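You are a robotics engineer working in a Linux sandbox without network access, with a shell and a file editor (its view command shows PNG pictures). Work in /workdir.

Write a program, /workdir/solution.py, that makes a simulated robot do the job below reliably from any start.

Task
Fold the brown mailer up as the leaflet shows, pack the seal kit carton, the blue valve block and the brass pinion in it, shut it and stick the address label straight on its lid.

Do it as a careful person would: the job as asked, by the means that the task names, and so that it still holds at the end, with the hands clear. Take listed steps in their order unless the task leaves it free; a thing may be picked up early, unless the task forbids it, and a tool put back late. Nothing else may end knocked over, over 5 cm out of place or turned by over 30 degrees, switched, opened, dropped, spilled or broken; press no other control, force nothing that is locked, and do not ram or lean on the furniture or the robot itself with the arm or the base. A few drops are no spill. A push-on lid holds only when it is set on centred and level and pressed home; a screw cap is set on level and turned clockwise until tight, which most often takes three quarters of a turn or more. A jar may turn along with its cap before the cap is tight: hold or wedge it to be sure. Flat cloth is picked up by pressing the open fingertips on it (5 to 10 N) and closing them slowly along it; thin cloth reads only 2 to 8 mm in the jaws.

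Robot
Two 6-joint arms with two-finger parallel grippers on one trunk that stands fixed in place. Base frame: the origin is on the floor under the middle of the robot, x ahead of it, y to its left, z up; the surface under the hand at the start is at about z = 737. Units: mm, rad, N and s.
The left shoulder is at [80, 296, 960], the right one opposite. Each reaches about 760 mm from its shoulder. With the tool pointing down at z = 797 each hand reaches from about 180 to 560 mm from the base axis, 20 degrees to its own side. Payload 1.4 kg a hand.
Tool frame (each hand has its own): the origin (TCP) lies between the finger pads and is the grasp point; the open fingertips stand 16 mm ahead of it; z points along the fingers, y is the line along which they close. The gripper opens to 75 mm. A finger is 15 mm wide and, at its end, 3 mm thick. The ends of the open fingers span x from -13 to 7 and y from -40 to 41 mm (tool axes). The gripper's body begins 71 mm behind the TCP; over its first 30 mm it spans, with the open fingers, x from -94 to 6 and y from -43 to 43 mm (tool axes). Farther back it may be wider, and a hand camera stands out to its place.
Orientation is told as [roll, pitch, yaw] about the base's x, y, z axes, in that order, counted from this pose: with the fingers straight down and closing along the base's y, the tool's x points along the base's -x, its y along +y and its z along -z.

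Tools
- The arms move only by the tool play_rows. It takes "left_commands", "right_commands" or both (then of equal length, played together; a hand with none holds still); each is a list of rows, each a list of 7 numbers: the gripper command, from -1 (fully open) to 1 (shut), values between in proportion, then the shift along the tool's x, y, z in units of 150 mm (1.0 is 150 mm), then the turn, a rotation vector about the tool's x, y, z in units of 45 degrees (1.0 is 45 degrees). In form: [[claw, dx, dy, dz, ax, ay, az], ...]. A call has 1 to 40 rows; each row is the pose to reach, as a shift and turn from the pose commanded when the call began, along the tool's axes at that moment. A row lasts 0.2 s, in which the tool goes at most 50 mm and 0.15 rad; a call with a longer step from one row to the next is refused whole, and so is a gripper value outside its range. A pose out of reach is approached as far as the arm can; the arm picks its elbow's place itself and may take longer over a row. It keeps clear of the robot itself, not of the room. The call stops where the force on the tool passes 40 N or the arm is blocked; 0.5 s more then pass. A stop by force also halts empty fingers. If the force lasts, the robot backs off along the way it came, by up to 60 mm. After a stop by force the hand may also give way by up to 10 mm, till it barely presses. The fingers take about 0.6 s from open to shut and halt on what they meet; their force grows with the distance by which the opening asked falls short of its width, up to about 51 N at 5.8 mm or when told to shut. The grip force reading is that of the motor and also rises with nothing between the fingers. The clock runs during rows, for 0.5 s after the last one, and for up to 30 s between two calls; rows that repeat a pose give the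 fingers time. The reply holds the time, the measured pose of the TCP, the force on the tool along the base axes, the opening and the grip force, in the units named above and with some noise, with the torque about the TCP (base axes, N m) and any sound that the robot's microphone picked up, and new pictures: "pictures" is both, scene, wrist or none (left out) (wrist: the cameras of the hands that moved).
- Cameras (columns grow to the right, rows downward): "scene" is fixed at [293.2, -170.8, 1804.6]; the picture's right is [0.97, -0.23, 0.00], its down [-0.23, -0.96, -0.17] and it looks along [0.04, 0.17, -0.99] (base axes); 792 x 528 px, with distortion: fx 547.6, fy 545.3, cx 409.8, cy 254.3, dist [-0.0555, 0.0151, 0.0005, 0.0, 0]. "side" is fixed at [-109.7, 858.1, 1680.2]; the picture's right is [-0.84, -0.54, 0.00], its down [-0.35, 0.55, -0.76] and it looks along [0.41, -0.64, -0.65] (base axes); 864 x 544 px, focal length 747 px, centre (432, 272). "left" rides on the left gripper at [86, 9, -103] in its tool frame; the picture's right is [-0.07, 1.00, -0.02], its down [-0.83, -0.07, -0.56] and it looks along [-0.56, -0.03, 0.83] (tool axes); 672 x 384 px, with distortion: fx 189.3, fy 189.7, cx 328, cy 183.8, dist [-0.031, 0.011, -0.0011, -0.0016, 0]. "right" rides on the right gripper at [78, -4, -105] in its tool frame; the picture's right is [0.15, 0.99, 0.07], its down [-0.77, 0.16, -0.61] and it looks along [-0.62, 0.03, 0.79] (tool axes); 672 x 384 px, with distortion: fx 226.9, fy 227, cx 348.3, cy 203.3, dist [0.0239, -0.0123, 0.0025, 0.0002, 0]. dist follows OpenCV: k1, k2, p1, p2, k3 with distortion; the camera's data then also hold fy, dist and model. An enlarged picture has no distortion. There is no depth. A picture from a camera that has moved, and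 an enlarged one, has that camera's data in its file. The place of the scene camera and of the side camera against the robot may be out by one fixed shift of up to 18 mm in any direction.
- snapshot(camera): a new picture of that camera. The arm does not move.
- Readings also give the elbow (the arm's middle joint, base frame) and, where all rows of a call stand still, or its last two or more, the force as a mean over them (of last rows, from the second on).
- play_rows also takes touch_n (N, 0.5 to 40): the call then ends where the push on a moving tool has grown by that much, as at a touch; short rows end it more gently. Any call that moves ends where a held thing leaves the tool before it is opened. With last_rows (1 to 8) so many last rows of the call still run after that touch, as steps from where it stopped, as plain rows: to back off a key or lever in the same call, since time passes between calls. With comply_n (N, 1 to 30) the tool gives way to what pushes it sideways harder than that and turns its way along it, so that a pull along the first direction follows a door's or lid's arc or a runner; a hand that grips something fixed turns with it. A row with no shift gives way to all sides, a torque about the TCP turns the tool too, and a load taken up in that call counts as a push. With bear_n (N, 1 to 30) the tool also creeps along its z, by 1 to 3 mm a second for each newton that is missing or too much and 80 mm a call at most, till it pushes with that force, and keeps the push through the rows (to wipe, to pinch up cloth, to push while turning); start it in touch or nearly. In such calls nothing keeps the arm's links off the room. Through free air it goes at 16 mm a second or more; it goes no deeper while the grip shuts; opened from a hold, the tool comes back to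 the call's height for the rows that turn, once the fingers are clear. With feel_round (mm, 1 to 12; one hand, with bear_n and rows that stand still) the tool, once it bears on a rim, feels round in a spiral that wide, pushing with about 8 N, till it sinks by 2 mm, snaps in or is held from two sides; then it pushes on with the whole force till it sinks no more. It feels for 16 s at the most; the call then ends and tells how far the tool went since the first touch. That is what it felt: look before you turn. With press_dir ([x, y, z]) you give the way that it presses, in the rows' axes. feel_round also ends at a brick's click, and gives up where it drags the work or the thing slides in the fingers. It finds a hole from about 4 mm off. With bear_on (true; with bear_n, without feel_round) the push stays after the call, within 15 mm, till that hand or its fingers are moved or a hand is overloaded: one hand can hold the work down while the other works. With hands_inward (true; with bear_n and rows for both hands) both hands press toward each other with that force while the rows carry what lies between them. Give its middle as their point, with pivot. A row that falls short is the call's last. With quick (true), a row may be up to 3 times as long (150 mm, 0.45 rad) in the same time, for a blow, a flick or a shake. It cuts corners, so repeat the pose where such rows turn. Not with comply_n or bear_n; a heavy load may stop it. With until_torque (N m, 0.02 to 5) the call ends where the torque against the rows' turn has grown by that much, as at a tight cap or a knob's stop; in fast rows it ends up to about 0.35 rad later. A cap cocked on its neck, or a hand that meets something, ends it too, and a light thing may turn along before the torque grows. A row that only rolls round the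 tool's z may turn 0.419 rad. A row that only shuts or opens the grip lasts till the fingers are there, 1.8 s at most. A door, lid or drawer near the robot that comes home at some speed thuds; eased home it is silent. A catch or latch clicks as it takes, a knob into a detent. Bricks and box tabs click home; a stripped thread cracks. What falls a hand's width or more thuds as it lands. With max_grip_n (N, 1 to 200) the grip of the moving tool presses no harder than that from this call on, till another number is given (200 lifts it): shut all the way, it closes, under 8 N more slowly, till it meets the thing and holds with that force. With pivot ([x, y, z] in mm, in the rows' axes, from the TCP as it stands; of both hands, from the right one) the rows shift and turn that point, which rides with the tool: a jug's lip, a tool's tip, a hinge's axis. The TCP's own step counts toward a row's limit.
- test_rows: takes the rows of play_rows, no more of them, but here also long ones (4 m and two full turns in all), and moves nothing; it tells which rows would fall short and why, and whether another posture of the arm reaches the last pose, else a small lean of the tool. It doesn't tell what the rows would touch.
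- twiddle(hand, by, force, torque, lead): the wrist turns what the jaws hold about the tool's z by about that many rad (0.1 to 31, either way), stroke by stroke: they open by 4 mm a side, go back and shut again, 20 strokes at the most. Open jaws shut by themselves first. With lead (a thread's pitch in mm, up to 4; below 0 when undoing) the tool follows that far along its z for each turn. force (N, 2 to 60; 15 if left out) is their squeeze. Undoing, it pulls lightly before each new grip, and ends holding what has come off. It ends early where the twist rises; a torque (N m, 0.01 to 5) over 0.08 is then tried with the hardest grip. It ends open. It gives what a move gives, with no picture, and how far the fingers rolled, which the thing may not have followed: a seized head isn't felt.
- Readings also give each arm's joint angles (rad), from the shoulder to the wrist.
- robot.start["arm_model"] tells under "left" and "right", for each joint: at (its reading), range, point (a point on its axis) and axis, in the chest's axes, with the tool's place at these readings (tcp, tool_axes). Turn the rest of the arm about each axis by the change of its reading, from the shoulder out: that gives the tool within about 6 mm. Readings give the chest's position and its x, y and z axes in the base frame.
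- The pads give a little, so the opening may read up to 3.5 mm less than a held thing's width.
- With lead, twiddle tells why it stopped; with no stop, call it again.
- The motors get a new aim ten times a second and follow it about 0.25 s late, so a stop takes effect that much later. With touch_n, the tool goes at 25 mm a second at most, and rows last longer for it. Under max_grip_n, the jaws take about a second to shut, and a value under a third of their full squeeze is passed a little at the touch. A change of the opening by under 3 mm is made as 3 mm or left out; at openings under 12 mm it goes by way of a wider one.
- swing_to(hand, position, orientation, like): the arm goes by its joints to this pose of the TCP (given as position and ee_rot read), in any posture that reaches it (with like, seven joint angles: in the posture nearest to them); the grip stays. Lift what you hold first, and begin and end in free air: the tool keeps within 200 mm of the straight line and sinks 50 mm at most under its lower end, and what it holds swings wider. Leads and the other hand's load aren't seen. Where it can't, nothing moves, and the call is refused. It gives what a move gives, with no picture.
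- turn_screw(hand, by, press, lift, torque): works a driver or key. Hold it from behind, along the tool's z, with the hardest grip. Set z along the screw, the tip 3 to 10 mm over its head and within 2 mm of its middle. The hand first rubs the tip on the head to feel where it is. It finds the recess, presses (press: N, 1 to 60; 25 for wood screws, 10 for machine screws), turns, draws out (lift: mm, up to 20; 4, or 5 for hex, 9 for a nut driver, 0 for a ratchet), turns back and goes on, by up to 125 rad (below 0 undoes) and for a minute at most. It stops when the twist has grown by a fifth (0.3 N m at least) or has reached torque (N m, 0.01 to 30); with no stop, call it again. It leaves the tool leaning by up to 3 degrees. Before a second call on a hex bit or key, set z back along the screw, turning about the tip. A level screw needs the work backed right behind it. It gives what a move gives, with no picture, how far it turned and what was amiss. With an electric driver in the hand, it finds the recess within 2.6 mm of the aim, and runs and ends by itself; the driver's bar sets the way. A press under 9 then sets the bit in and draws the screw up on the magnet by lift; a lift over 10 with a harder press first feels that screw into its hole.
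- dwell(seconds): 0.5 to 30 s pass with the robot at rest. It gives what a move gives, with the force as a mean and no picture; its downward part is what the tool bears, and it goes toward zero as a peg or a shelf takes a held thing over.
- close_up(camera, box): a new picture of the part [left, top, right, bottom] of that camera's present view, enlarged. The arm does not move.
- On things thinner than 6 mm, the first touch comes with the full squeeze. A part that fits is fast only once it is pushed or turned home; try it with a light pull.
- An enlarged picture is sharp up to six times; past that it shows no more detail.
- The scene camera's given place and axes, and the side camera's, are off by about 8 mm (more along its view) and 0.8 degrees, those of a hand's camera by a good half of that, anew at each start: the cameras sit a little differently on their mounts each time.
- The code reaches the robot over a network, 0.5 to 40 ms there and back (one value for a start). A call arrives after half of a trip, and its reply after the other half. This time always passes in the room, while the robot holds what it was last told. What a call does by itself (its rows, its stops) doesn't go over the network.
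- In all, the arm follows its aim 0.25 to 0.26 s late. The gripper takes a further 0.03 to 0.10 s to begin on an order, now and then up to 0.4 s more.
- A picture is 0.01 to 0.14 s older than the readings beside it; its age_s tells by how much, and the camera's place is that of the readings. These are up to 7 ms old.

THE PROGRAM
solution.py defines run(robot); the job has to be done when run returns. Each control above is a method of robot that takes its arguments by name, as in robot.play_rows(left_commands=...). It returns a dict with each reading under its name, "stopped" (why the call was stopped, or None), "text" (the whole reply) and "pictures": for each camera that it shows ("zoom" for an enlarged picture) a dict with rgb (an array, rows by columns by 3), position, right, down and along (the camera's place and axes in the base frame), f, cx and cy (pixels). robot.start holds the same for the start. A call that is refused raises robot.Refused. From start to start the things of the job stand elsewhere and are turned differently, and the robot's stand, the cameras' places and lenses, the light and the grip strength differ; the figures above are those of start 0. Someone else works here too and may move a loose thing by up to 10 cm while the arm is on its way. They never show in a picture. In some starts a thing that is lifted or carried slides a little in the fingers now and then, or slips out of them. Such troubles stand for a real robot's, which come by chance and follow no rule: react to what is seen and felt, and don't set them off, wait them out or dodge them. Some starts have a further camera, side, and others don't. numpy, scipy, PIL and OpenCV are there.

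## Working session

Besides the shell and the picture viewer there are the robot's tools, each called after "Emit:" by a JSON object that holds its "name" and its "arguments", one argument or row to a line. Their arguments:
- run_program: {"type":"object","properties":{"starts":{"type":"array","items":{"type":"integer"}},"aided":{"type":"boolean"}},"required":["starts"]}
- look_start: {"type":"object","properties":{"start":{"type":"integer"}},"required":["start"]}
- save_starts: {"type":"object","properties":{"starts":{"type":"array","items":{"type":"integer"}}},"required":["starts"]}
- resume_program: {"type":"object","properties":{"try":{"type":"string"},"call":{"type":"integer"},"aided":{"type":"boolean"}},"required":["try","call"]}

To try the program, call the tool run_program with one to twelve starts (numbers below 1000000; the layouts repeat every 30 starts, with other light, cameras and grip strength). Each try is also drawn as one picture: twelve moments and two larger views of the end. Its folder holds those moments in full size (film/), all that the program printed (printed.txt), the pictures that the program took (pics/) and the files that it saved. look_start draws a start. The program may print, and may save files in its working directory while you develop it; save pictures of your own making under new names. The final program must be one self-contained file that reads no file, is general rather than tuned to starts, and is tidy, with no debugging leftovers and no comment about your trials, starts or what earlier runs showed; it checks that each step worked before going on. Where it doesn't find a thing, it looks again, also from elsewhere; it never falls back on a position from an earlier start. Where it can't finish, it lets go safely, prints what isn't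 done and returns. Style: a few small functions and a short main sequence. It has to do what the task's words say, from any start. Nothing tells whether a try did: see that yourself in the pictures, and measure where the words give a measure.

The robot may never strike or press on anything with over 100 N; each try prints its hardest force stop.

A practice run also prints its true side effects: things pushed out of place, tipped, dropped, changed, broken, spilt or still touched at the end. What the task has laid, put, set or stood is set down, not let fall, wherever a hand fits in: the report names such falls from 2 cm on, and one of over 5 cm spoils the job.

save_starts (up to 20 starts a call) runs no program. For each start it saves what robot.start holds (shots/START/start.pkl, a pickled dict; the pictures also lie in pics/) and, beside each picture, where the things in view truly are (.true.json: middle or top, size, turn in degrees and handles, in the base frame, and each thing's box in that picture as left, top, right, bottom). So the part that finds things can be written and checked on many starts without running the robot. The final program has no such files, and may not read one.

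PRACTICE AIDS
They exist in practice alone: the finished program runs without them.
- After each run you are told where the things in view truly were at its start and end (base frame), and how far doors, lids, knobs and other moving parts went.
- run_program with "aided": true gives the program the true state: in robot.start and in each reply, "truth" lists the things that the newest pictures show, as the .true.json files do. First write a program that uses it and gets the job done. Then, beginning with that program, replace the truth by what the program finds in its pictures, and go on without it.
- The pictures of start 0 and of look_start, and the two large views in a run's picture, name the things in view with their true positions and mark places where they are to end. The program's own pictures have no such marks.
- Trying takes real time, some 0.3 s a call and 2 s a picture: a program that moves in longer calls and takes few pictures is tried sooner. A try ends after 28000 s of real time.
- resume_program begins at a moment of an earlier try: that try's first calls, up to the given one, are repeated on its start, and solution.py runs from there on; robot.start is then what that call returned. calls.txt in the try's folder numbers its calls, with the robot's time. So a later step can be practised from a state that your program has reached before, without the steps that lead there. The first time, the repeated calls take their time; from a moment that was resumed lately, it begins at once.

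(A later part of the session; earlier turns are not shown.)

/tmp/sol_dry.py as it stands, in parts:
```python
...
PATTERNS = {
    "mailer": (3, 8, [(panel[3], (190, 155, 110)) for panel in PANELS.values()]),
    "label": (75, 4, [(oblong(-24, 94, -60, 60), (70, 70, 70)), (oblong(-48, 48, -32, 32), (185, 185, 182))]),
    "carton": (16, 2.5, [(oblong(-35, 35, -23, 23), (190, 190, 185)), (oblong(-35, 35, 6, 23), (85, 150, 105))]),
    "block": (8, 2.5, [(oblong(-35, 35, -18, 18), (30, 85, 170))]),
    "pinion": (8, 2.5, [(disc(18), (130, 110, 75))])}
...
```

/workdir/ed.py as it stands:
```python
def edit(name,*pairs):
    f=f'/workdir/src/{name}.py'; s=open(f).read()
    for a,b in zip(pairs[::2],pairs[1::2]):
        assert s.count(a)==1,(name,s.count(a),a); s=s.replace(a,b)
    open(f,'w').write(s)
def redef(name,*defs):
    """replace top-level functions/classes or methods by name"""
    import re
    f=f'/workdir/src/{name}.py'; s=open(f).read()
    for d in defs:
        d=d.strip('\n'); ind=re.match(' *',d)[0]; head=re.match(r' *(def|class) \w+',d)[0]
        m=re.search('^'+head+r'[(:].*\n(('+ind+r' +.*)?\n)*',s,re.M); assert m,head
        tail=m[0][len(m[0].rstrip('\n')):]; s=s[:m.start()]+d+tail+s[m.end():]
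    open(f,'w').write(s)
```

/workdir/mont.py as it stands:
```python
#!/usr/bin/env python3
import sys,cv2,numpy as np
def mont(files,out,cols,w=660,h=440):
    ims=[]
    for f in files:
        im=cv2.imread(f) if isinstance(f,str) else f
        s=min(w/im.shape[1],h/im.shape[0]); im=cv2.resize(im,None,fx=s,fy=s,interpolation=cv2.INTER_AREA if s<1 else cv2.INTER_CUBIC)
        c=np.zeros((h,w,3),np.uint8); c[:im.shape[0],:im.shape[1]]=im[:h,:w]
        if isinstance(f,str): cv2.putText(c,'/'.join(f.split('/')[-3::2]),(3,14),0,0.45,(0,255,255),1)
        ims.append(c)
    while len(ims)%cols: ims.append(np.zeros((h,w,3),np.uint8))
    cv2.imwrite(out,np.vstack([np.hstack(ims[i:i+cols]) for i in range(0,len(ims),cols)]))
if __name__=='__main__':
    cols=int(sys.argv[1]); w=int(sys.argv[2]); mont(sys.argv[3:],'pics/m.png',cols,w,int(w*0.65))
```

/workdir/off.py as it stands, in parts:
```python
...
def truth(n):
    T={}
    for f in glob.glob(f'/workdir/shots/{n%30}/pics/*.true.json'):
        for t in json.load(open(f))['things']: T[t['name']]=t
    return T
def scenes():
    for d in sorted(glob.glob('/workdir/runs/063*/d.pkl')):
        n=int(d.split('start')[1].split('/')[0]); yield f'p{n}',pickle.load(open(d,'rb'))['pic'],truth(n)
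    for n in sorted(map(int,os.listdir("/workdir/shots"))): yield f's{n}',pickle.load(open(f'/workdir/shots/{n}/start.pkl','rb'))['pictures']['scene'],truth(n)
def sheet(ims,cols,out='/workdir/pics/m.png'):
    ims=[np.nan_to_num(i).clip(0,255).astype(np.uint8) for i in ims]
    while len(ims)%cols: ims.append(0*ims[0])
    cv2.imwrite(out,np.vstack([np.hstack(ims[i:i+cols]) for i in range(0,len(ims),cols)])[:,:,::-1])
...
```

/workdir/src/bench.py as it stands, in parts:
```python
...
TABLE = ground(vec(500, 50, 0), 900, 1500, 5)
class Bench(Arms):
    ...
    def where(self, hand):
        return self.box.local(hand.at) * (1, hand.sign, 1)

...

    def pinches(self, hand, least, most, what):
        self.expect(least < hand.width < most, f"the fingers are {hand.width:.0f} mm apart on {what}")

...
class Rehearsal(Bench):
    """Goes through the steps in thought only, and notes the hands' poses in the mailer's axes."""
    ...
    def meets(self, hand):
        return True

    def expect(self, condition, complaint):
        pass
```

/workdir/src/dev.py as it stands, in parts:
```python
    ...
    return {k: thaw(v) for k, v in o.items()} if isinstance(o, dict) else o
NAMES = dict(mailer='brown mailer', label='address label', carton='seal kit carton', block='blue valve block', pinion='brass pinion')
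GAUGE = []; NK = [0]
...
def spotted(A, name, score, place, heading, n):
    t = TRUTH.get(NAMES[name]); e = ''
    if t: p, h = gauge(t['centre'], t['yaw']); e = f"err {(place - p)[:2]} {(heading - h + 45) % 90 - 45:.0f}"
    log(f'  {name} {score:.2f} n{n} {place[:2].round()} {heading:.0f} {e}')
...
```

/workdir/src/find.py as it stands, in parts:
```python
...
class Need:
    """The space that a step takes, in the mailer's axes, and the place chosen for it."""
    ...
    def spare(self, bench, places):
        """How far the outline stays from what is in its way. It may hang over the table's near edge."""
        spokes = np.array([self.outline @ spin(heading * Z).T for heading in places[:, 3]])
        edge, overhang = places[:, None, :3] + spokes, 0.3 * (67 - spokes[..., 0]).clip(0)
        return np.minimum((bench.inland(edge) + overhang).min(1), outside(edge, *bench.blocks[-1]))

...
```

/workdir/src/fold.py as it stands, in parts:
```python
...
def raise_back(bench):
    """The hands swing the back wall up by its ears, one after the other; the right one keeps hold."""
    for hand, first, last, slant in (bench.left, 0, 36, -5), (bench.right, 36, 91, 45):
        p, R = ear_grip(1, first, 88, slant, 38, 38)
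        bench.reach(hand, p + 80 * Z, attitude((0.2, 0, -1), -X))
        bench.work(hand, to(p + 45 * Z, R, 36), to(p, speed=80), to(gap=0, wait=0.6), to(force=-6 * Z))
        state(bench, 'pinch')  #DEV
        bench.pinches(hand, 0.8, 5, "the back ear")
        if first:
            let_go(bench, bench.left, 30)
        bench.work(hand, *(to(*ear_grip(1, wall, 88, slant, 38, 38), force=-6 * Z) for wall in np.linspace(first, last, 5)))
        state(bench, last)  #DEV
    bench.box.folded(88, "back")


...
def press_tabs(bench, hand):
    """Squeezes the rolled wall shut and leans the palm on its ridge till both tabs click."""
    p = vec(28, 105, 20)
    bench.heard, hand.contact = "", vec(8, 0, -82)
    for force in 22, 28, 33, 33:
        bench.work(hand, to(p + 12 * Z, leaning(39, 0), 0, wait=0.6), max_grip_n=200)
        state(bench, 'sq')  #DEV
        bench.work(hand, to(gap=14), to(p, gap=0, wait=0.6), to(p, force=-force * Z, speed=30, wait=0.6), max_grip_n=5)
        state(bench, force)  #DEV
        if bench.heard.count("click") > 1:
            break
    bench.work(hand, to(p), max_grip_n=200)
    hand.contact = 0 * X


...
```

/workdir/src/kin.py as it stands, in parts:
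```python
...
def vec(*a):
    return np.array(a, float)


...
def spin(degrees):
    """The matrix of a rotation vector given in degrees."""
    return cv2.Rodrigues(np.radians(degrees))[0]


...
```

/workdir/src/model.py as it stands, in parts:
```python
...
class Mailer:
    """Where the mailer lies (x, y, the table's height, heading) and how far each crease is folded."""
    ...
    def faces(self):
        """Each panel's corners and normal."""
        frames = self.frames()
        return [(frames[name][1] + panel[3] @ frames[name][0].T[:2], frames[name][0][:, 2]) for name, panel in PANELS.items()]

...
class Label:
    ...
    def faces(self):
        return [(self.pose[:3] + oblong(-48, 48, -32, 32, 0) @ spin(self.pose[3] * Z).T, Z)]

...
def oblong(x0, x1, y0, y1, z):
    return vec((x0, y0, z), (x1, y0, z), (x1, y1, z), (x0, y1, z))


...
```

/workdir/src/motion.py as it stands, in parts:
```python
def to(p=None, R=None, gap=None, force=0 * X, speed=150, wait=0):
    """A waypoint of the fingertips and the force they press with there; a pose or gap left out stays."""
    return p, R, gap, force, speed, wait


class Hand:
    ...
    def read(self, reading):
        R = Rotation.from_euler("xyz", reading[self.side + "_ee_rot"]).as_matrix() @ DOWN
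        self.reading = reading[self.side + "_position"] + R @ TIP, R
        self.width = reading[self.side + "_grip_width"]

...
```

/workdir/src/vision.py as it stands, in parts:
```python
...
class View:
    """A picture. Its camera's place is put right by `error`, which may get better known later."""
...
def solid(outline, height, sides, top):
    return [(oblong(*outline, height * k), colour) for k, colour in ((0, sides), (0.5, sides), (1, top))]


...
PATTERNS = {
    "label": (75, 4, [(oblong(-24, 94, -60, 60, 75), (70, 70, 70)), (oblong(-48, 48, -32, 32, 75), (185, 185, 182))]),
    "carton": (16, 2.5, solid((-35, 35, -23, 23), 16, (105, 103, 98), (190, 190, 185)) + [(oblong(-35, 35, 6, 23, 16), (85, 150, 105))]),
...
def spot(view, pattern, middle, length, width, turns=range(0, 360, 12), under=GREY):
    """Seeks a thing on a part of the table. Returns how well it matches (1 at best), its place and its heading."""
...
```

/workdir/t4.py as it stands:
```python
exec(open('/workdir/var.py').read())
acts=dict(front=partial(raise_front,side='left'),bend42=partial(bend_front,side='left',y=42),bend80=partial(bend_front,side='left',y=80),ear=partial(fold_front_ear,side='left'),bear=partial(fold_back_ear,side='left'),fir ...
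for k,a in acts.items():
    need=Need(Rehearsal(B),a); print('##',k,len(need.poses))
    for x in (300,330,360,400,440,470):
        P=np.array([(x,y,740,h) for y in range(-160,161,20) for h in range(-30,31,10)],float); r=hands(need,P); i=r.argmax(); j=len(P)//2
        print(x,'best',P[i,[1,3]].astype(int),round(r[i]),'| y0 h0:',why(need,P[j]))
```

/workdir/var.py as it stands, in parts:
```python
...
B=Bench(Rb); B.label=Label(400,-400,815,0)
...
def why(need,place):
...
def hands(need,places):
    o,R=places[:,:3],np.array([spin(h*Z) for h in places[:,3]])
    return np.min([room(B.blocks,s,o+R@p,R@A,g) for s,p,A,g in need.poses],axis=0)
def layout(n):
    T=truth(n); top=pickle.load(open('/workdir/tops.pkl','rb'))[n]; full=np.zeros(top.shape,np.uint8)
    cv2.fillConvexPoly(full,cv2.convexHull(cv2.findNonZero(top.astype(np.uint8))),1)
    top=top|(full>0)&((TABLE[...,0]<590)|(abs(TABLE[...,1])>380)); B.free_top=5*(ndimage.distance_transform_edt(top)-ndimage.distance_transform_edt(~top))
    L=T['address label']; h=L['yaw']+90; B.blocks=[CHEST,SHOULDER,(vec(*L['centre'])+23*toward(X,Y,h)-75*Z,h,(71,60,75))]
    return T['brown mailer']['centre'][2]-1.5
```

```bash
cd /workdir && cat mk sm lg off.py geo.py; ls runs | tail -15
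```

```text
#!/usr/bin/env python3
# mk exp.py [stop=STAGE] [from=RUN:STAGE]
import zlib,sys,os,base64,pickle
os.chdir('/workdir'); o=dict(a.split('=') for a in sys.argv[1:] if '=' in a); fs=[a for a in sys.argv[1:] if '=' not in a]
s=''.join(open(f).read() for f in [f'src/{n}.py' for n in 'kin motion model vision bench find fold pack shut label main dev'.split() if os.path.exists(f'src/{n}.py')]+fs)
res=None
if 'from' in o:
    run,st=o['from'].split(':'); b=open(f'runs/{run}/ck_{st}.pkl','rb').read(); res=(o.get('as',st),base64.b64encode(b).decode()); print('resume',run,'call',pickle.loads(zlib.decompress(b))['call'])
s+=f'\nRESUME={res!r}\nSTOP={o.get("stop")!r}\n'
open('solution.py','w').write(s); compile(s,'solution.py','exec'); os.system('date')
#!/bin/bash
# sm RUNPREFIX : summary
cd /workdir; date; for d in $(ls -d runs/$1* | sort -V); do echo "# $d: $(grep '^== ' $d/log.txt | tail -n 1), drags $(( $(grep -c '^\[drag' $d/log.txt) / 2 )), lifts $(grep -c '^\[lift' $d/log.txt), presses $(grep -c '^\[sq' $d/log.txt)"; grep -E '^(RETRY|EXC|VERDICT|NOTE)' $d/log.txt | sed 's/  */ /g' | cut -c1-${2:-260}; done
#!/bin/bash
# lg RUN_startN FROM TO [width]
echo "#### $1"; sed -n "/^== $2 /,/^== $3 /p" /workdir/runs/$1/log.txt | grep -v ' done\]' | sed 's/  */ /g; s/-0\.0/0/g; s/\[ /[/g' | cut -c1-${4:-170}
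"""offline helpers"""
import pickle,glob,json,sys,os
for n in 'kin motion model vision bench find fold pack shut label'.split():
    if os.path.exists(f'/workdir/src/{n}.py'): exec(compile(open(f'/workdir/src/{n}.py').read(),n,'exec'))
np.set_printoptions(precision=1,suppress=True,linewidth=200)
log=print
def truth(n):
    T={}
    for f in glob.glob(f'/workdir/shots/{n%30}/pics/*.true.json'):
        for t in json.load(open(f))['things']: T[t['name']]=t
    return T
def scenes():
    for d in sorted(glob.glob('/workdir/runs/063*/d.pkl')):
        n=int(d.split('start')[1].split('/')[0]); yield f'p{n}',pickle.load(open(d,'rb'))['pic'],truth(n)
    for n in sorted(map(int,os.listdir("/workdir/shots"))): yield f's{n}',pickle.load(open(f'/workdir/shots/{n}/start.pkl','rb'))['pictures']['scene'],truth(n)
def sheet(ims,cols,out='/workdir/pics/m.png'):
    ims=[np.nan_to_num(i).clip(0,255).astype(np.uint8) for i in ims]
    while len(ims)%cols: ims.append(0*ims[0])
    cv2.imwrite(out,np.vstack([np.hstack(ims[i:i+cols]) for i in range(0,len(ims),cols)])[:,:,::-1])
def kept(f):
    d=pickle.load(open(f,'rb')); vs=[]
    for data,side,reading in d['views']:
        h=None
        if side:
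            h=object.__new__(Hand); h.side=side; h.sign=1 if side=='left' else -1; h.error=d['err'][side]; h.reading=reading
        vs.append(View(data,h.error if h else d['se'],h))
    b=object.__new__(Mailer); b.__dict__.update(d['box'][1]); d['box']=b; d['views']=vs
    return d
def gauged(d,name):
    t=d['truth'][name]; T,E=Mailer(*d['gauge'][0]),Mailer(*d['gauge'][1]); return E(T.local(np.array(t['centre']))),t['yaw']+E.pose[3]-T.pose[3]
def ck(run,stage):
    import zlib
    d=pickle.loads(zlib.decompress(open(f'/workdir/runs/{run}/ck_{stage}.pkl','rb').read())); H=[]
    for s in d['hands']: h=object.__new__(Hand); h.__dict__.update(s); H.append(h)
    return H,d['rest']
exec(open('/workdir/src/kin.py').read())
from scipy.spatial import cKDTree
def boxpts(lo,hi,s=6):
    g=[np.linspace(a,b,max(2,int((b-a)/s)+2)) for a,b in zip(lo,hi)]
    P=np.stack(np.meshgrid(*g,indexing='ij'),-1).reshape(-1,3)
    return P[(np.isclose(P,lo)|np.isclose(P,hi)).any(1)]
def cyl(a,b,r,s=8):
    w=unit(b-a); u=unit(np.cross(w,[.3,.5,.8])); v=np.cross(w,u); n=int(2*np.pi*r/s)
    ring=np.array([np.cos(t)*u+np.sin(t)*v for t in np.arange(n)*2*np.pi/n])
    return np.vstack([a+(b-a)*t+r*ring for t in np.linspace(0,1,int(np.linalg.norm(b-a)/s)+2)]+[e+r*k*ring[::2] for e in (a,b) for k in (.3,.65)])
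def fingers(gap,d0=0):
    P=[]
    for d in np.r_[0:30:3,30:83:4]:
        if d<d0: continue
        x0=np.interp(d,[0,50,60,68,82],[-7,-54,-70,-96,-96]); t=np.interp(d,[0,28,72,82],[2,7,26,26])
        for x in np.linspace(x0,6,int((6-x0)/5)+2):
            for y in ((0,t/2,t) if x in(x0,6) else (0,t)): P+=[[x,s*(gap/2+y),16-d] for s in(1,-1)]
    return np.array(P)
BODY=np.vstack([boxpts([-96,-44,-91],[6,44,-66]),boxpts([-96,-16,-112],[-74,16,-90]),cyl(vec(-44,0,-90),vec(-44,0,-196),30),
   cyl(vec(-14,0,-127),vec(80,0,-122),6,6),vec(94,0,-120)+boxpts([-12]*3,[12]*3)@spin(38*Y).T])
_f={}
def hand(p,R,gap,d0=0):
    g=round(gap),d0
    if g not in _f: _f[g]=np.vstack([fingers(*g),BODY])-TIP
    return p+_f[g]@R.T
def arm(s,p,R,gap=0,d0=0):
    q=joints(s,p,R)
    P,A=chain(s,q); j5=P[4]; j4=P[3]; f=unit(P[3]-P[2]); up=np.cross(f,A[1])
    return np.vstack([hand(p,R,gap,d0),cyl(j5+A[4]*25,j5+A[4]*94,34),cyl(j5+A[4]*58,j4+A[4]*40,26),cyl(j4-A[1]*36,j4+A[1]*36,32),cyl(j4,P[2]+up*55+f*40,33,12),cyl(P[2]-A[1]*48,P[2]+A[1]*48,38,12),cyl(P[1],P[2],36,14)])
def armdist(a,b): return cKDTree(a).query(b,distance_upper_bound=60)[0].min()
def boxdist(a,lo,hi): return np.linalg.norm(np.maximum(0,np.maximum(np.array(lo)-a,a-np.array(hi))),axis=1).min()
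def bodydist(a): return boxdist(a,[-100,-390,760],[143,390,853])
def facedist(a,corners,normal):
    e=np.roll(corners,-1,0)-corners; inw=unit(np.cross(normal,e)); inw*=np.sign(((corners.mean(0)-corners)*inw).sum(1))[:,None]
    out=np.maximum(0,-(a@inw.T-(corners*inw).sum(1)).min(1))
    return np.hypot(out,(a-corners[0])@normal).min()
068_start24
068_start3
069_start0
070_start10
070_start16
070_start18
070_start2
070_start24
070_start3
070_start4
070_start5
070_start6
070_start7
070_start8
070_start9
```

View /workdir/start0/pics/000_scene.png

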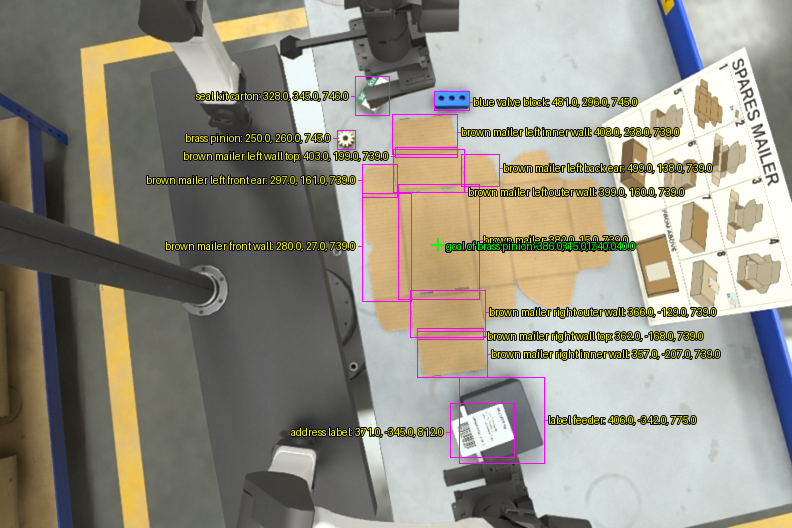

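```bash
cd /workdir && time python3 t4.py 2>&1 | cut -c1-220
```

```text
## front 87
300 best [160 -10] -9 | y0 h0: Lchest=-27@raise_front:58
330 best [-140  -20] 5 | y0 h0: Lchest=-24@raise_front:58
360 best [-100  -20] 16 | y0 h0: Lchest=-15@raise_front:58
400 best [-80 -10] 20 | y0 h0: Lchest=5@raise_front:58
440 best [-20   0] 23 | y0 h0: LJ4=22@raise_front:67 Lchest=25@raise_front:58 RJ4=25@raise_front:68>let_go:22
470 best [-20   0] 19 | y0 h0: LJ4=18@raise_front:67
## bend42 83
300 best [-160  -30] -18 | y0 h0: Lchest=-24@bend_front:75>lift_edge:31
330 best [-160  -30] -3 | y0 h0: Lchest=-9@bend_front:75>lift_edge:31
360 best [-160  -30] 11 | y0 h0: Lchest=6@bend_front:75>lift_edge:31
400 best [-120  -20] 25 | y0 h0: Lchest=24@bend_front:75>lift_edge:29 RJ4=25@bend_front:83>let_go:22
440 best [-60 -10] 25 | y0 h0: RJ4=22@bend_front:83>let_go:22
470 best [-60 -10] 24 | y0 h0: Rfar=12@bend_front:74>hold_down:15
## bend80 79
300 best [-160  -30] -9 | y0 h0: Lchest=-24@bend_front:75>lift_edge:31
330 best [-160  -30] 6 | y0 h0: Lchest=-9@bend_front:75>lift_edge:31
360 best [-160  -30] 19 | y0 h0: Lchest=6@bend_front:75>lift_edge:31
400 best [-60 -10] 26 | y0 h0: Lchest=24@bend_front:75>lift_edge:29 RJ4=25@bend_front:83>let_go:22
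440 best [-60 -10] 25 | y0 h0: Rfar=20@bend_front:74>hold_down:15 RJ4=22@bend_front:83>let_go:22
470 best [-60 -10] 24 | y0 h0: Rfar=7@bend_front:74>hold_down:15
## ear 48
300 best [160  10] -6 | y0 h0: Rchest=-7@fold_front_ear:105
330 best [-100    0] 8 | y0 h0: Rchest=8@fold_front_ear:105
360 best [-40   0] 23 | y0 h0: Rchest=23@fold_front_ear:105 Lchest=25@fold_front_ear:100
400 best [0 0] 34 | y0 h0: LJ4=34@fold_front_ear:105 RJ4=34@fold_front_ear:106>let_go:22 LJ3=36@fold_front_ear:101
440 best [0 0] 32 | y0 h0: LJ4=32@fold_front_ear:105 RJ4=32@fold_front_ear:106>let_go:22
470 best [0 0] 31 | y0 h0: LJ4=31@fold_front_ear:105 RJ4=31@fold_front_ear:106>let_go:22
## bear 71
300 best [160   0] 23 | y0 h0: Lsh=14@fold_back_ear:117
330 best [20  0] 29 | y0 h0: RJ4=27@fold_back_ear:118>let_go:22 Lsh=29@fold_back_ear:117 LJ4=29@fold_back_ear:113>lift_edge:29
360 best [80  0] 27 | y0 h0: LJ4=25@fold_back_ear:113>lift_edge:29 RJ4=28@fold_back_ear:118>let_go:22
400 best [80 10] 23 | y0 h0: Lfar=12@fold_back_ear:113>lift_edge:29
440 best [40 10] 14 | y0 h0: LJ3=-9@fold_back_ear:113>lift_edge:29
470 best [40 10] 0 | y0 h0: LJ3=-9@fold_back_ear:113>lift_edge:29
## first 214
300 best [-160  -10] -29 | y0 h0: Lchest=-35@press_tabs:176
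330 best [-160  -10] -14 | y0 h0: Lchest=-26@press_tabs:176
360 best [-40 -10] 1 | y0 h0: Lchest=-12@press_tabs:176
400 best [100 -20] 3 | y0 h0: RJ4=-9@raise_back:127 RJ3=-9@raise_back:127
440 best [-160  -30] -9 | y0 h0: LJ3=-9@raise_back:126 RJ3=-9@raise_back:127
470 best [-160  -30] -9 | y0 h0: LJ3=-9@raise_back:126 RJ3=-9@raise_back:126
## second 164
300 best [-160   10] -33 | y0 h0: Rchest=-35@press_tabs:176
330 best [-160   10] -18 | y0 h0: Rchest=-26@press_tabs:176
360 best [-160   10] -3 | y0 h0: Rchest=-12@press_tabs:176
400 best [-120   10] 17 | y0 h0: Rchest=8@press_tabs:176
440 best [-40   0] 28 | y0 h0: Rchest=28@press_tabs:176 RJ4=32@roll_side:157>lift_edge:29
470 best [-100  -10] 31 | y0 h0: RJ4=27@roll_side:157>lift_edge:29
## shut 239
300 best [-120  -10] -6 | y0 h0: LJ4=-20@shut_lid:112>press_shut:90
330 best [-100  -10] 2 | y0 h0: LJ4=-9@shut_lid:112>press_shut:90
360 best [-140  -20] 9 | y0 h0: LJ4=-1@shut_lid:107>crease_tuck:42
400 best [-80 -10] 11 | y0 h0: LJ4=5@shut_lid:107>crease_tuck:42
440 best [0 0] 11 | y0 h0: LJ4=11@shut_lid:107>crease_tuck:42 RJ6=13@shut_lid:109>fold_wing:32 LJ6=13@shut_lid:106>fold_wing:34
470 best [0 0] 11 | y0 h0: Rfar=11@shut_lid:111>tuck_in:71 RJ6=14@shut_lid:109>fold_wing:32 LJ6=14@shut_lid:106>fold_wing:34
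real	0m5.116s
user	0m5.241s
sys	0m0.065s
```

```bash
cd /workdir && cat > t5.py <<'E'
exec(open('/workdir/var.py').read())
src=open('src/fold.py').read()
for ho,sl in (36,-5),(46,-5),(50,-5),(50,-10),(55,-8):
    s=src.replace('(bench.left, 0, 36, -5), (bench.right, 36, 91, 45)',f'(bench.left, 0, {ho}, {sl}), (bench.right, {ho}, 91, 45)').replace('22, 28, 33, 33','22,').replace('to(p + 45 * Z, R, 36), to(p, speed=80)','to(p + 40 * Z, gap=36), to(p, R, speed=80)')
    exec(compile(s,'fold','exec'))
    need=Need(Rehearsal(B),first_side); print('##',ho,sl)
    for x in (330,350,370,390,410,430):
        P=np.array([(x,y,740,h) for y in range(-160,161,20) for h in range(-30,31,10)],float); r=hands(need,P); i=r.argmax(); j=len(P)//2
        print(x,'best',P[i,[1,3]].astype(int),round(r[i]),'| y0 h0:',why(need,P[j]))
E
python3 t5.py | cut -c1-200; python3 - <<'E'
exec(open('/workdir/var.py').read())
ims=[]
for n in range(30):
    z=layout(n); T=truth(n); m=T['brown mailer']; b=Mailer(*m['centre'][:2],z,m['yaw']+90)
    im=np.where((B.free_top>0)[...,None],(220,220,220),(60,60,60)).astype(np.uint8).copy()
    px=lambda p:np.int32((np.atleast_2d(p)-TABLE[0,0])[:,1::-1]/5)
    for c,_ in b.faces(): cv2.fillPoly(im,[px(c)],(190,150,100))
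    mid,h,half=B.blocks[-1]; cv2.fillPoly(im,[px(mid+oblong(-71,71,-60,60,0)@spin(h*Z).T)],(0,0,0)); cv2.circle(im,tuple(px(T['address label']['centre'])[0].tolist()),5,(255,255,255),-1)
    for k,c in ('seal kit carton',(0,160,0)),('blue valve block',(0,0,255)),('brass pinion',(200,100,0)): cv2.circle(im,tuple(px(T[k]['centre'])[0].tolist()),5,c,-1)
    for x in (143,400): cv2.line(im,(0,px(vec(x,0,0))[0,1]),(300,px(vec(x,0,0))[0,1]),(255,0,0))
    cv2.line(im,(px(vec(0,0,0))[0,0],0),(px(vec(0,0,0))[0,0],200),(255,0,0))
    im=np.ascontiguousarray(im[::-1,::-1]); cv2.putText(im,str(n),(3,20),0,.7,(255,0,255),2); im[:,-1]=255; im[-1]=255; ims.append(im)
sheet(ims,5)
E
```

```text
## 36 -5
330 best [-160  -10] -14 | y0 h0: Lchest=-14@press_tabs:176
350 best [-80 -10] -4 | y0 h0: Lchest=-4@press_tabs:176
370 best [-80   0] 6 | y0 h0: Lchest=6@press_tabs:176 Rchest=10@let_go:22
390 best [ 40 -10] 10 | y0 h0: Rfar=3@raise_back:127
410 best [100 -20] 2 | y0 h0: RJ3=-9@raise_back:127
430 best [-160  -30] -9 | y0 h0: RJ3=-9@raise_back:127
## 46 -5
330 best [-160  -10] -14 | y0 h0: Lchest=-14@press_tabs:176
350 best [-80 -10] -4 | y0 h0: Lchest=-4@press_tabs:176
370 best [-80   0] 6 | y0 h0: Lchest=6@press_tabs:176 Rchest=10@let_go:22
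390 best [0 0] 16 | y0 h0: Rchest=16@let_go:22 Lchest=16@press_tabs:176 Lfar=19@raise_back:127
410 best [20  0] 13 | y0 h0: Lfar=10@raise_back:127
430 best [20  0] 4 | y0 h0: Lfar=0@raise_back:127
## 50 -5
330 best [-160  -10] -14 | y0 h0: Lchest=-14@press_tabs:176
350 best [-80 -10] -4 | y0 h0: Lchest=-4@press_tabs:176
370 best [-80   0] 6 | y0 h0: Lchest=6@press_tabs:176 Rchest=10@let_go:22
390 best [-20   0] 12 | y0 h0: Lchest=12@raise_back:131>let_go:22 Rchest=16@let_go:22
410 best [40  0] 16 | y0 h0: Lfar=10@raise_back:127
430 best [-20  10] 10 | y0 h0: Lfar=0@raise_back:127
## 50 -10
330 best [-160  -10] -14 | y0 h0: Lchest=-14@press_tabs:176
350 best [-100  -10] -4 | y0 h0: Lchest=-4@press_tabs:176
370 best [-40 -10] 5 | y0 h0: Lchest=3@raise_back:131>let_go:22
390 best [ 20 -10] 10 | y0 h0: Lchest=7@raise_back:131>let_go:22
410 best [20  0] 14 | y0 h0: Lfar=11@raise_back:126
430 best [40  0] 9 | y0 h0: Lfar=2@raise_back:126
## 55 -8
330 best [-160  -10] -14 | y0 h0: Lchest=-14@press_tabs:176
350 best [-100  -10] -4 | y0 h0: Lchest=-4@press_tabs:176
370 best [-40 -10] 5 | y0 h0: Lchest=3@raise_back:131>let_go:22
390 best [ 20 -10] 10 | y0 h0: Lchest=7@raise_back:131>let_go:22 LJ3=10@raise_back:131>let_go:22
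410 best [100 -10] 13 | y0 h0: Lfar=11@raise_back:126 LJ3=13@raise_back:131>let_go:22 Lchest=14@raise_back:131>let_go:22
430 best [40  0] 9 | y0 h0: Lfar=2@raise_back:126
```

View /workdir/pics/m.png

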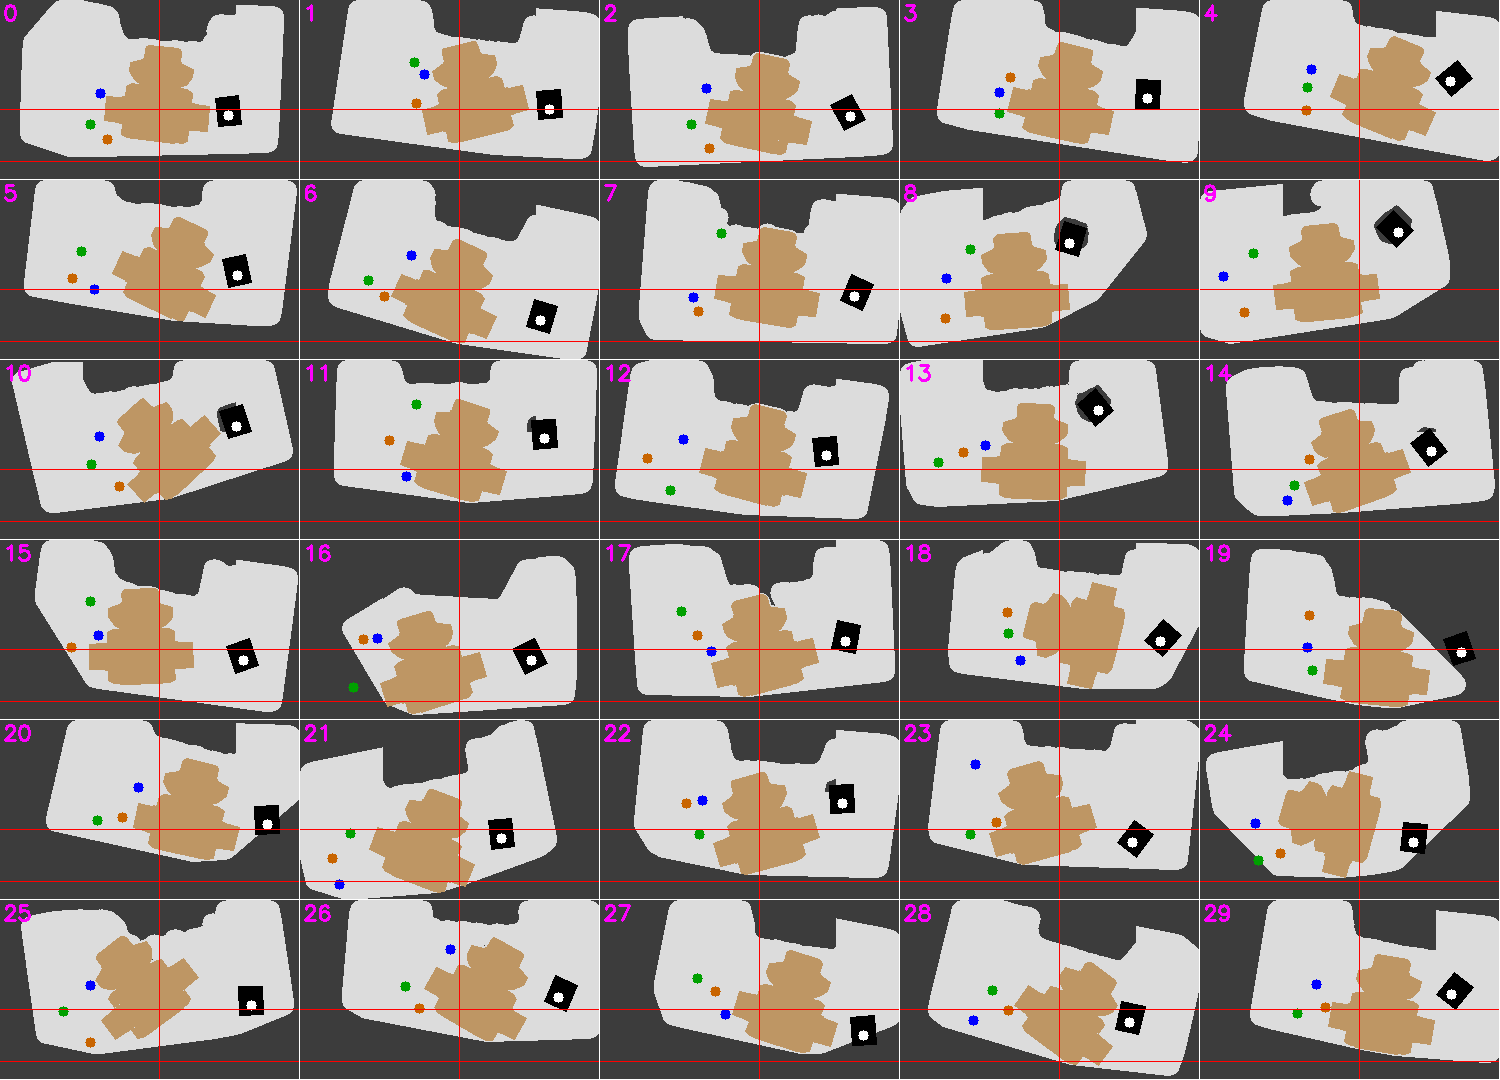

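```bash
cd /workdir && python3 - <<'E'
from ed import *
edit('fold','(bench.left, 0, 36, -5), (bench.right, 36, 91, 45)','(bench.left, 0, 46, -5), (bench.right, 46, 91, 45)',
 'if bench.heard.count("click") > 1:','if bench.clicks() > 1:')
edit('bench','''    def pinches(self''','''    def clicks(self):
        return self.heard.count("click")

    def pinches(self''','''        return True

''','''        return True

    def clicks(self):
        return 2

''')
E
cat > t5.py <<'E'
exec(open('/workdir/var.py').read())
acts=dict(fL=partial(raise_front,side='left'),fR=partial(raise_front,side='right'),bL42=partial(bend_front,side='left',y=42),bL80=partial(bend_front,side='left',y=80),bR80=partial(bend_front,side='right',y=80),eL=partial(fold_front_ear,side='left'),eR=partial(fold_front_ear,side='right'),first=first_side,second=second_side,shut=shut_lid)
Rh=Rehearsal(B); needs={}
for k,a in acts.items():
    if k[0] in 'fb' and k!='first': Rh=Rehearsal(B)
    needs[k]=Need(Rh,a)
for n in (0,1,2,6,7,8,9,12,15,16,17,19,21,24,28):
    z=layout(n); P=np.array([(x,y,z,h) for x in range(290,441,10) for y in range(-100,221,20) for h in range(-45,46,5)],float); out=[]
    for k,need in needs.items():
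        sp=need.spare(B,P)/2; Q=P[sp>-8]; r=np.minimum(hands(need,Q),sp[sp>-8]); i=r.argmax(); out.append(f'{k} {r[i]:.0f}'+(f'({Q[i,0]:.0f},{Q[i,1]:.0f},{Q[i,3]:.0f})' if r[i]<9 else ''))
    print(n,*out)
E
time python3 t5.py
```

```text
0 fL 16 fR 18 bL42 15 bL80 15 bR80 19 eL 23 eR 22 first 12 second 32 shut 12
1 fL 20 fR 20 bL42 17 bL80 19 bR80 24 eL 26 eR 26 first 15 second 36 shut 14
2 fL 5(340,40,-20) fR 6(350,180,25) bL42 7(360,-100,-35) bL80 9(340,-100,-30) bR80 12 eL 5(330,-20,5) eR 5(330,-20,-5) first -3(340,-20,-5) second 35 shut 14
6 fL 12 fR 18 bL42 11 bL80 7(360,60,-5) bR80 20 eL 20 eR 24 first 7(370,100,-5) second 36 shut 14
7 fL 15 fR 15 bL42 8(350,-100,-35) bL80 11 bR80 18 eL 17 eR 18 first 5(370,120,-5) second 35 shut 14
8 fL 8(410,200,0) fR 15 bL42 4(370,140,15) bL80 2(440,20,-20) bR80 18 eL 17 eR 18 first 2(350,160,-5) second 27 shut 13
9 fL 17 fR 21 bL42 19 bL80 17 bR80 27 eL 26 eR 29 first 11 second 32 shut 14
12 fL 15 fR 16 bL42 8(370,20,5) bL80 10 bR80 18 eL 17 eR 17 first 7(370,80,-5) second 32 shut 11
15 fL 10 fR 15 bL42 6(370,-100,-35) bL80 6(330,-80,-30) bR80 18 eL 15 eR 16 first 6(370,120,-5) second 35 shut 13
16 fL 2(320,200,-15) fR 6(350,180,25) bL42 -3(330,-40,-30) bL80 1(320,-20,-30) bR80 8(350,200,25) eL 5(320,80,5) eR 5(320,60,-5) first -5(340,160,-5) second 31 shut 13
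17 fL 7(370,160,-10) fR 15 bL42 8(370,100,5) bL80 8(370,100,5) bR80 18 eL 18 eR 18 first 6(360,120,-5) second 35 shut 14
19 fL 5(400,220,0) fR 15 bL42 4(370,140,15) bL80 -1(360,160,10) bR80 18 eL 13 eR 14 first -4(340,160,-5) second 36 shut 14
21 fL 0(340,80,-25) fR -7(310,140,15) bL42 -6(350,40,-25) bL80 -5(330,40,-20) bR80 -7(310,60,45) eL 2(340,-100,-5) eR -0(340,-100,-5) first -8(370,60,-30) second 12 shut 4(430,80,5)
24 fL 10 fR 4(330,140,20) bL42 1(350,60,0) bL80 2(350,80,-5) bR80 2(350,60,35) eL 8(330,80,0) eR 8(330,80,0) first 2(350,80,-5) second 25 shut 10
28 fL 15 fR 19 bL42 12 bL80 12 bR80 24 eL 23 eR 24 first 8(380,80,-5) second 36 shut 13
real	4m51.798s
user	4m49.570s
sys	0m2.372s
```

```bash
cd /workdir && ./lg 070_start4 label end 400 | tail -n 8; tail -n 4 runs/070_start4/calls.txt | cut -c1-300; ./lg 070_start10 bend earL | tail -n 14;  ./lg 070_start3 earL bearR | tail -n 6
```

```text
[drag] 602 l=(-4,91,71 e 4,-4,1 w0 F-2.6,-0.1,-9.0 N8) r=(26,-86,72 e -7,1,-1 w0 F3.1,0.3,-7.7 N7) box=433,-1,750,15,0 carton=22,-38,12,8,0 block=4,56,10,-173,0 pinion=12,11,12,79,0
 loc k29 0.89 [433. 4. 15.] err [0.4 1.7 -0.4]
 label 0.52 n1 [548. -448.] 133 err [-0.3 1.6] 2
 label 1.00 n0 [546. -448.] 131 err [-2.4 1.2] 0
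75.0 [-0.8 -0.7 0. ]
EXC Refused('it found no way there; nothing moved') ['carry_out:1413', 'peel_label:1336', 'swing:218', 'call:1435', 'call:68', '_answer:54']
[exc] 608 l=(-274,634,211 e -1,-2,1 w0 F-0.3,-0.1,0.4 N1) r=(-561,-413,211 e -1,3,1 w0 F-0.2,0.2,0.1 N8) TF=88

384 608.0 s close_up
385 608.1 s snapshot
386 608.8 s close_up
387 608.9 s close_up
#### 070_start10
== bend call 124
[hold] 198 r=(21,1,-3 e 4,4,6 w0 F0.4,0.4,-17.1 N17)
[edge] 202 l=(-109,44,3 e -1,-2,-1 w50 F6.7,-0.5,-3.8 N11) r=(18,2,-3 e 7,3,6 w0 F-4.0,0.3,-17.1 N17)
[lift] 204 l=(-81,44,53 e 5,-2,8 w50 F4.7,0.7,0.2 N6) FW=55
[80] 205 l=(-60,43,61 e -5,7,-5 w21 F3.7,0.9,0.4 N7) FW=84
[95] 206 l=(-43,43,62 e -9,7,-5 w21 F4.5,1.5,0.4 N9) FW=102
[110] 207 l=(-33,43,60 e -5,7,-6 w21 F5.5,0.2,-3.0 N12) FW=111
EXC Failed('stopped in row 1 (right hand): the force on the tool passed its limit at 40 N (the readings are from after the stop); the commanded pose is now the measured o
[exc] 208 l=(-31,41,57 e 0,0,0 w20 F0.0,0.0,0.0 N2) r=(23,5,4 e 0,0,0 w0 F0.0,0.0,0.0 N1) box=458,53,741,0,0 FW=93

 stray 0
== earR call 151
[hold] 238 l=(-73,60,46 e 1,-0,0 w2 F0.5,-0.4,-15.1 N15) box=398,-6,733,-14,0
EXC Failed('stopped in row 5 (right hand): the force on the tool passed its limit at 57 N (the readings are from after the stop); the commanded pose is now the measured o
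[exc] 241 l=(-71,59,48 e 0,0,0 w2 F0.0,0.0,0.0 N3) r=(-86,-145,63 e 0,0,0 w0 F0.0,0.0,0.0 N2) RFE=-8
```

```bash
cd /workdir && grep -H ' label 0' runs/070*/log.txt | cut -c6-90; cat t2.py; ls runs/070_start4/pics | tail -n 8
```

```text
070_start10/log.txt:  label 0.59 n1 [ 614. -380.] 19 err [0.6 2.3] 2
070_start16/log.txt:  label 0.28 n4 [452. 603.] 90 err [ -26.6 1005. ] -26
070_start18/log.txt:  label 0.56 n1 [ 444. -497.] -42 err [-0.5  1.5] -0
070_start18/log.txt:  label 0.56 n1 [ 445. -497.] -42 err [-4.2  2.6] -1
070_start2/log.txt:  label 0.53 n1 [ 387. -450.] 32 err [-2.4  5.7] 3
070_start24/log.txt:  label 0.69 n1 [ 348. -263.] -3 err [6.  2.5] 3
070_start3/log.txt:  label 0.56 n1 [ 454. -436.] 0 err [-0.3  1.5] 1
070_start4/log.txt:  label 0.52 n1 [ 547. -447.] 133 err [5.5 2.9] 3
070_start4/log.txt:  label 0.52 n1 [ 548. -448.] 133 err [-0.3  1.6] 2
070_start5/log.txt:  label 0.67 n1 [ 472. -386.] 14 err [-2.6  2.5] 2
070_start6/log.txt:  label 0.38 n4 [ 390. -416.] 68 err [23.3 11.4] -3
070_start7/log.txt:  label 0.58 n1 [ 361. -474.] -22 err [1.2 2.5] 2
070_start8/log.txt:  label 0.47 n1 [ 687. -135.] -18 err [-3.1  2.4] -0
070_start9/log.txt:  label 0.45 n1 [ 687. -189.] 48 err [0.5 5.4] 3
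from off import *
N=dict(mailer='brown mailer', label='address label', carton='seal kit carton', block='blue valve block', pinion='brass pinion')
R={n:[] for n in N}
for i,(tag,pic,T) in enumerate(scenes()):
    if tag[0]!="p" or i%2!=int(sys.argv[1]): continue
    v=View(pic,np.zeros(6)); z=T['brown mailer']['centre'][2]-1.5; E={}
    for n in N:
        if N[n] not in T: continue
        s,q,a=spot(v,n,vec(450,50,z),*( (600,800) if n=='mailer' else (700,1300))); E[n]=(q-T[N[n]]['centre'])[:2]; R[n].append((round(s,2),tag,round(np.linalg.norm(E[n]-E['mailer']))))
for n in N: print(n,sorted(R[n])[:5],sorted(R[n],key=lambda r:-r[2])[:3])
425_zoom.json
425_zoom.png
426_scene.json
426_scene.png
427_zoom.json
427_zoom.png
429_zoom.json
429_zoom.png
```

```bash
cd /workdir && ./mont.py 2 600 runs/070_start4/pics/427_zoom.png $(ls runs/070_start18/pics/*zoom.png | sed -n 2p)
```

```text
(no output)
```

View /workdir/pics/m.png

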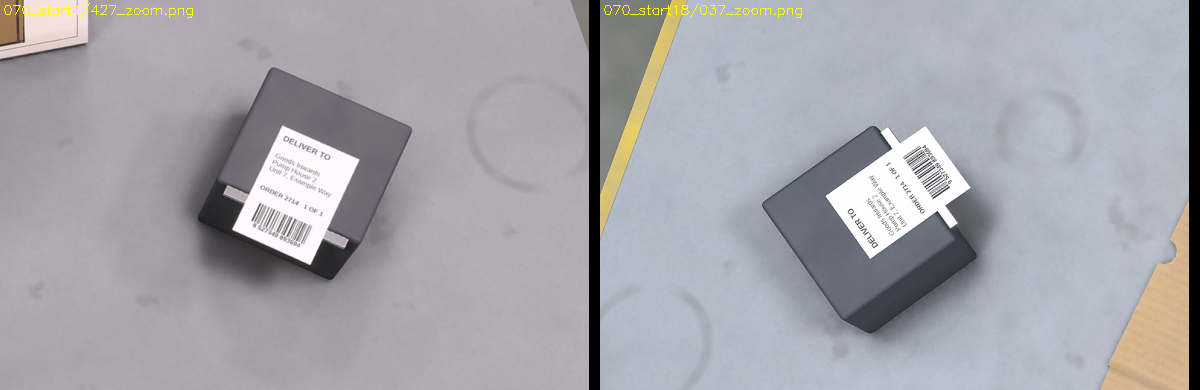

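```bash
cd /workdir && python3 - <<'E'
from ed import *
edit('vision','[(oblong(-24, 94, -60, 60, 75), (70, 70, 70)), (oblong(-48, 48, -32, 32, 75), (185, 185, 182))])','solid((-24, 94, -60, 60), 75, (40, 40, 40), (70, 70, 70)) + [(oblong(-48, 48, -32, 32, 75), (185, 185, 182))])')
edit('dev',"{(heading - h + 45) % 90 - 45:.0f}","{(heading - h + 90) % 360 - 180 if name in ('label', 'mailer') else (heading - h + 90) % 180 - 90:.0f}")
E
cat > t2.py <<'E'
from off import *
R=[]
for i,(tag,pic,T) in enumerate(scenes()):
    if 'address label' not in T or i%2!=int(sys.argv[1]): continue
    v=View(pic,np.zeros(6)); z=T['brown mailer']['centre'][2]-1.5; t=T['address label']
    if tag[0]!='p': continue
    s,q,a=spot(v,PATTERNS['label'],vec(450,50,z),640,1360); R.append((round(float(s),2),tag,round(np.linalg.norm((q-t['centre'])[:2])),round((a-t['yaw']+90)%360-180)))
print(*sorted(R))
E
python3 t2.py 0 & python3 t2.py 1; wait
```

```text
(0.69, 'p34', 7, 2) (0.7, 'p32', 27, -1) (0.71, 'p38', 11, 0) (0.73, 'p36', 55, 1) (0.77, 'p30', 5, 0) (0.79, 'p40', 18, 1)
(0.67, 'p35', 22, 1) (0.68, 'p31', 23, 2) (0.74, 'p37', 11, 2) (0.74, 'p41', 10, 1) (0.77, 'p39', 8, 1) (0.79, 'p33', 17, 1)
```

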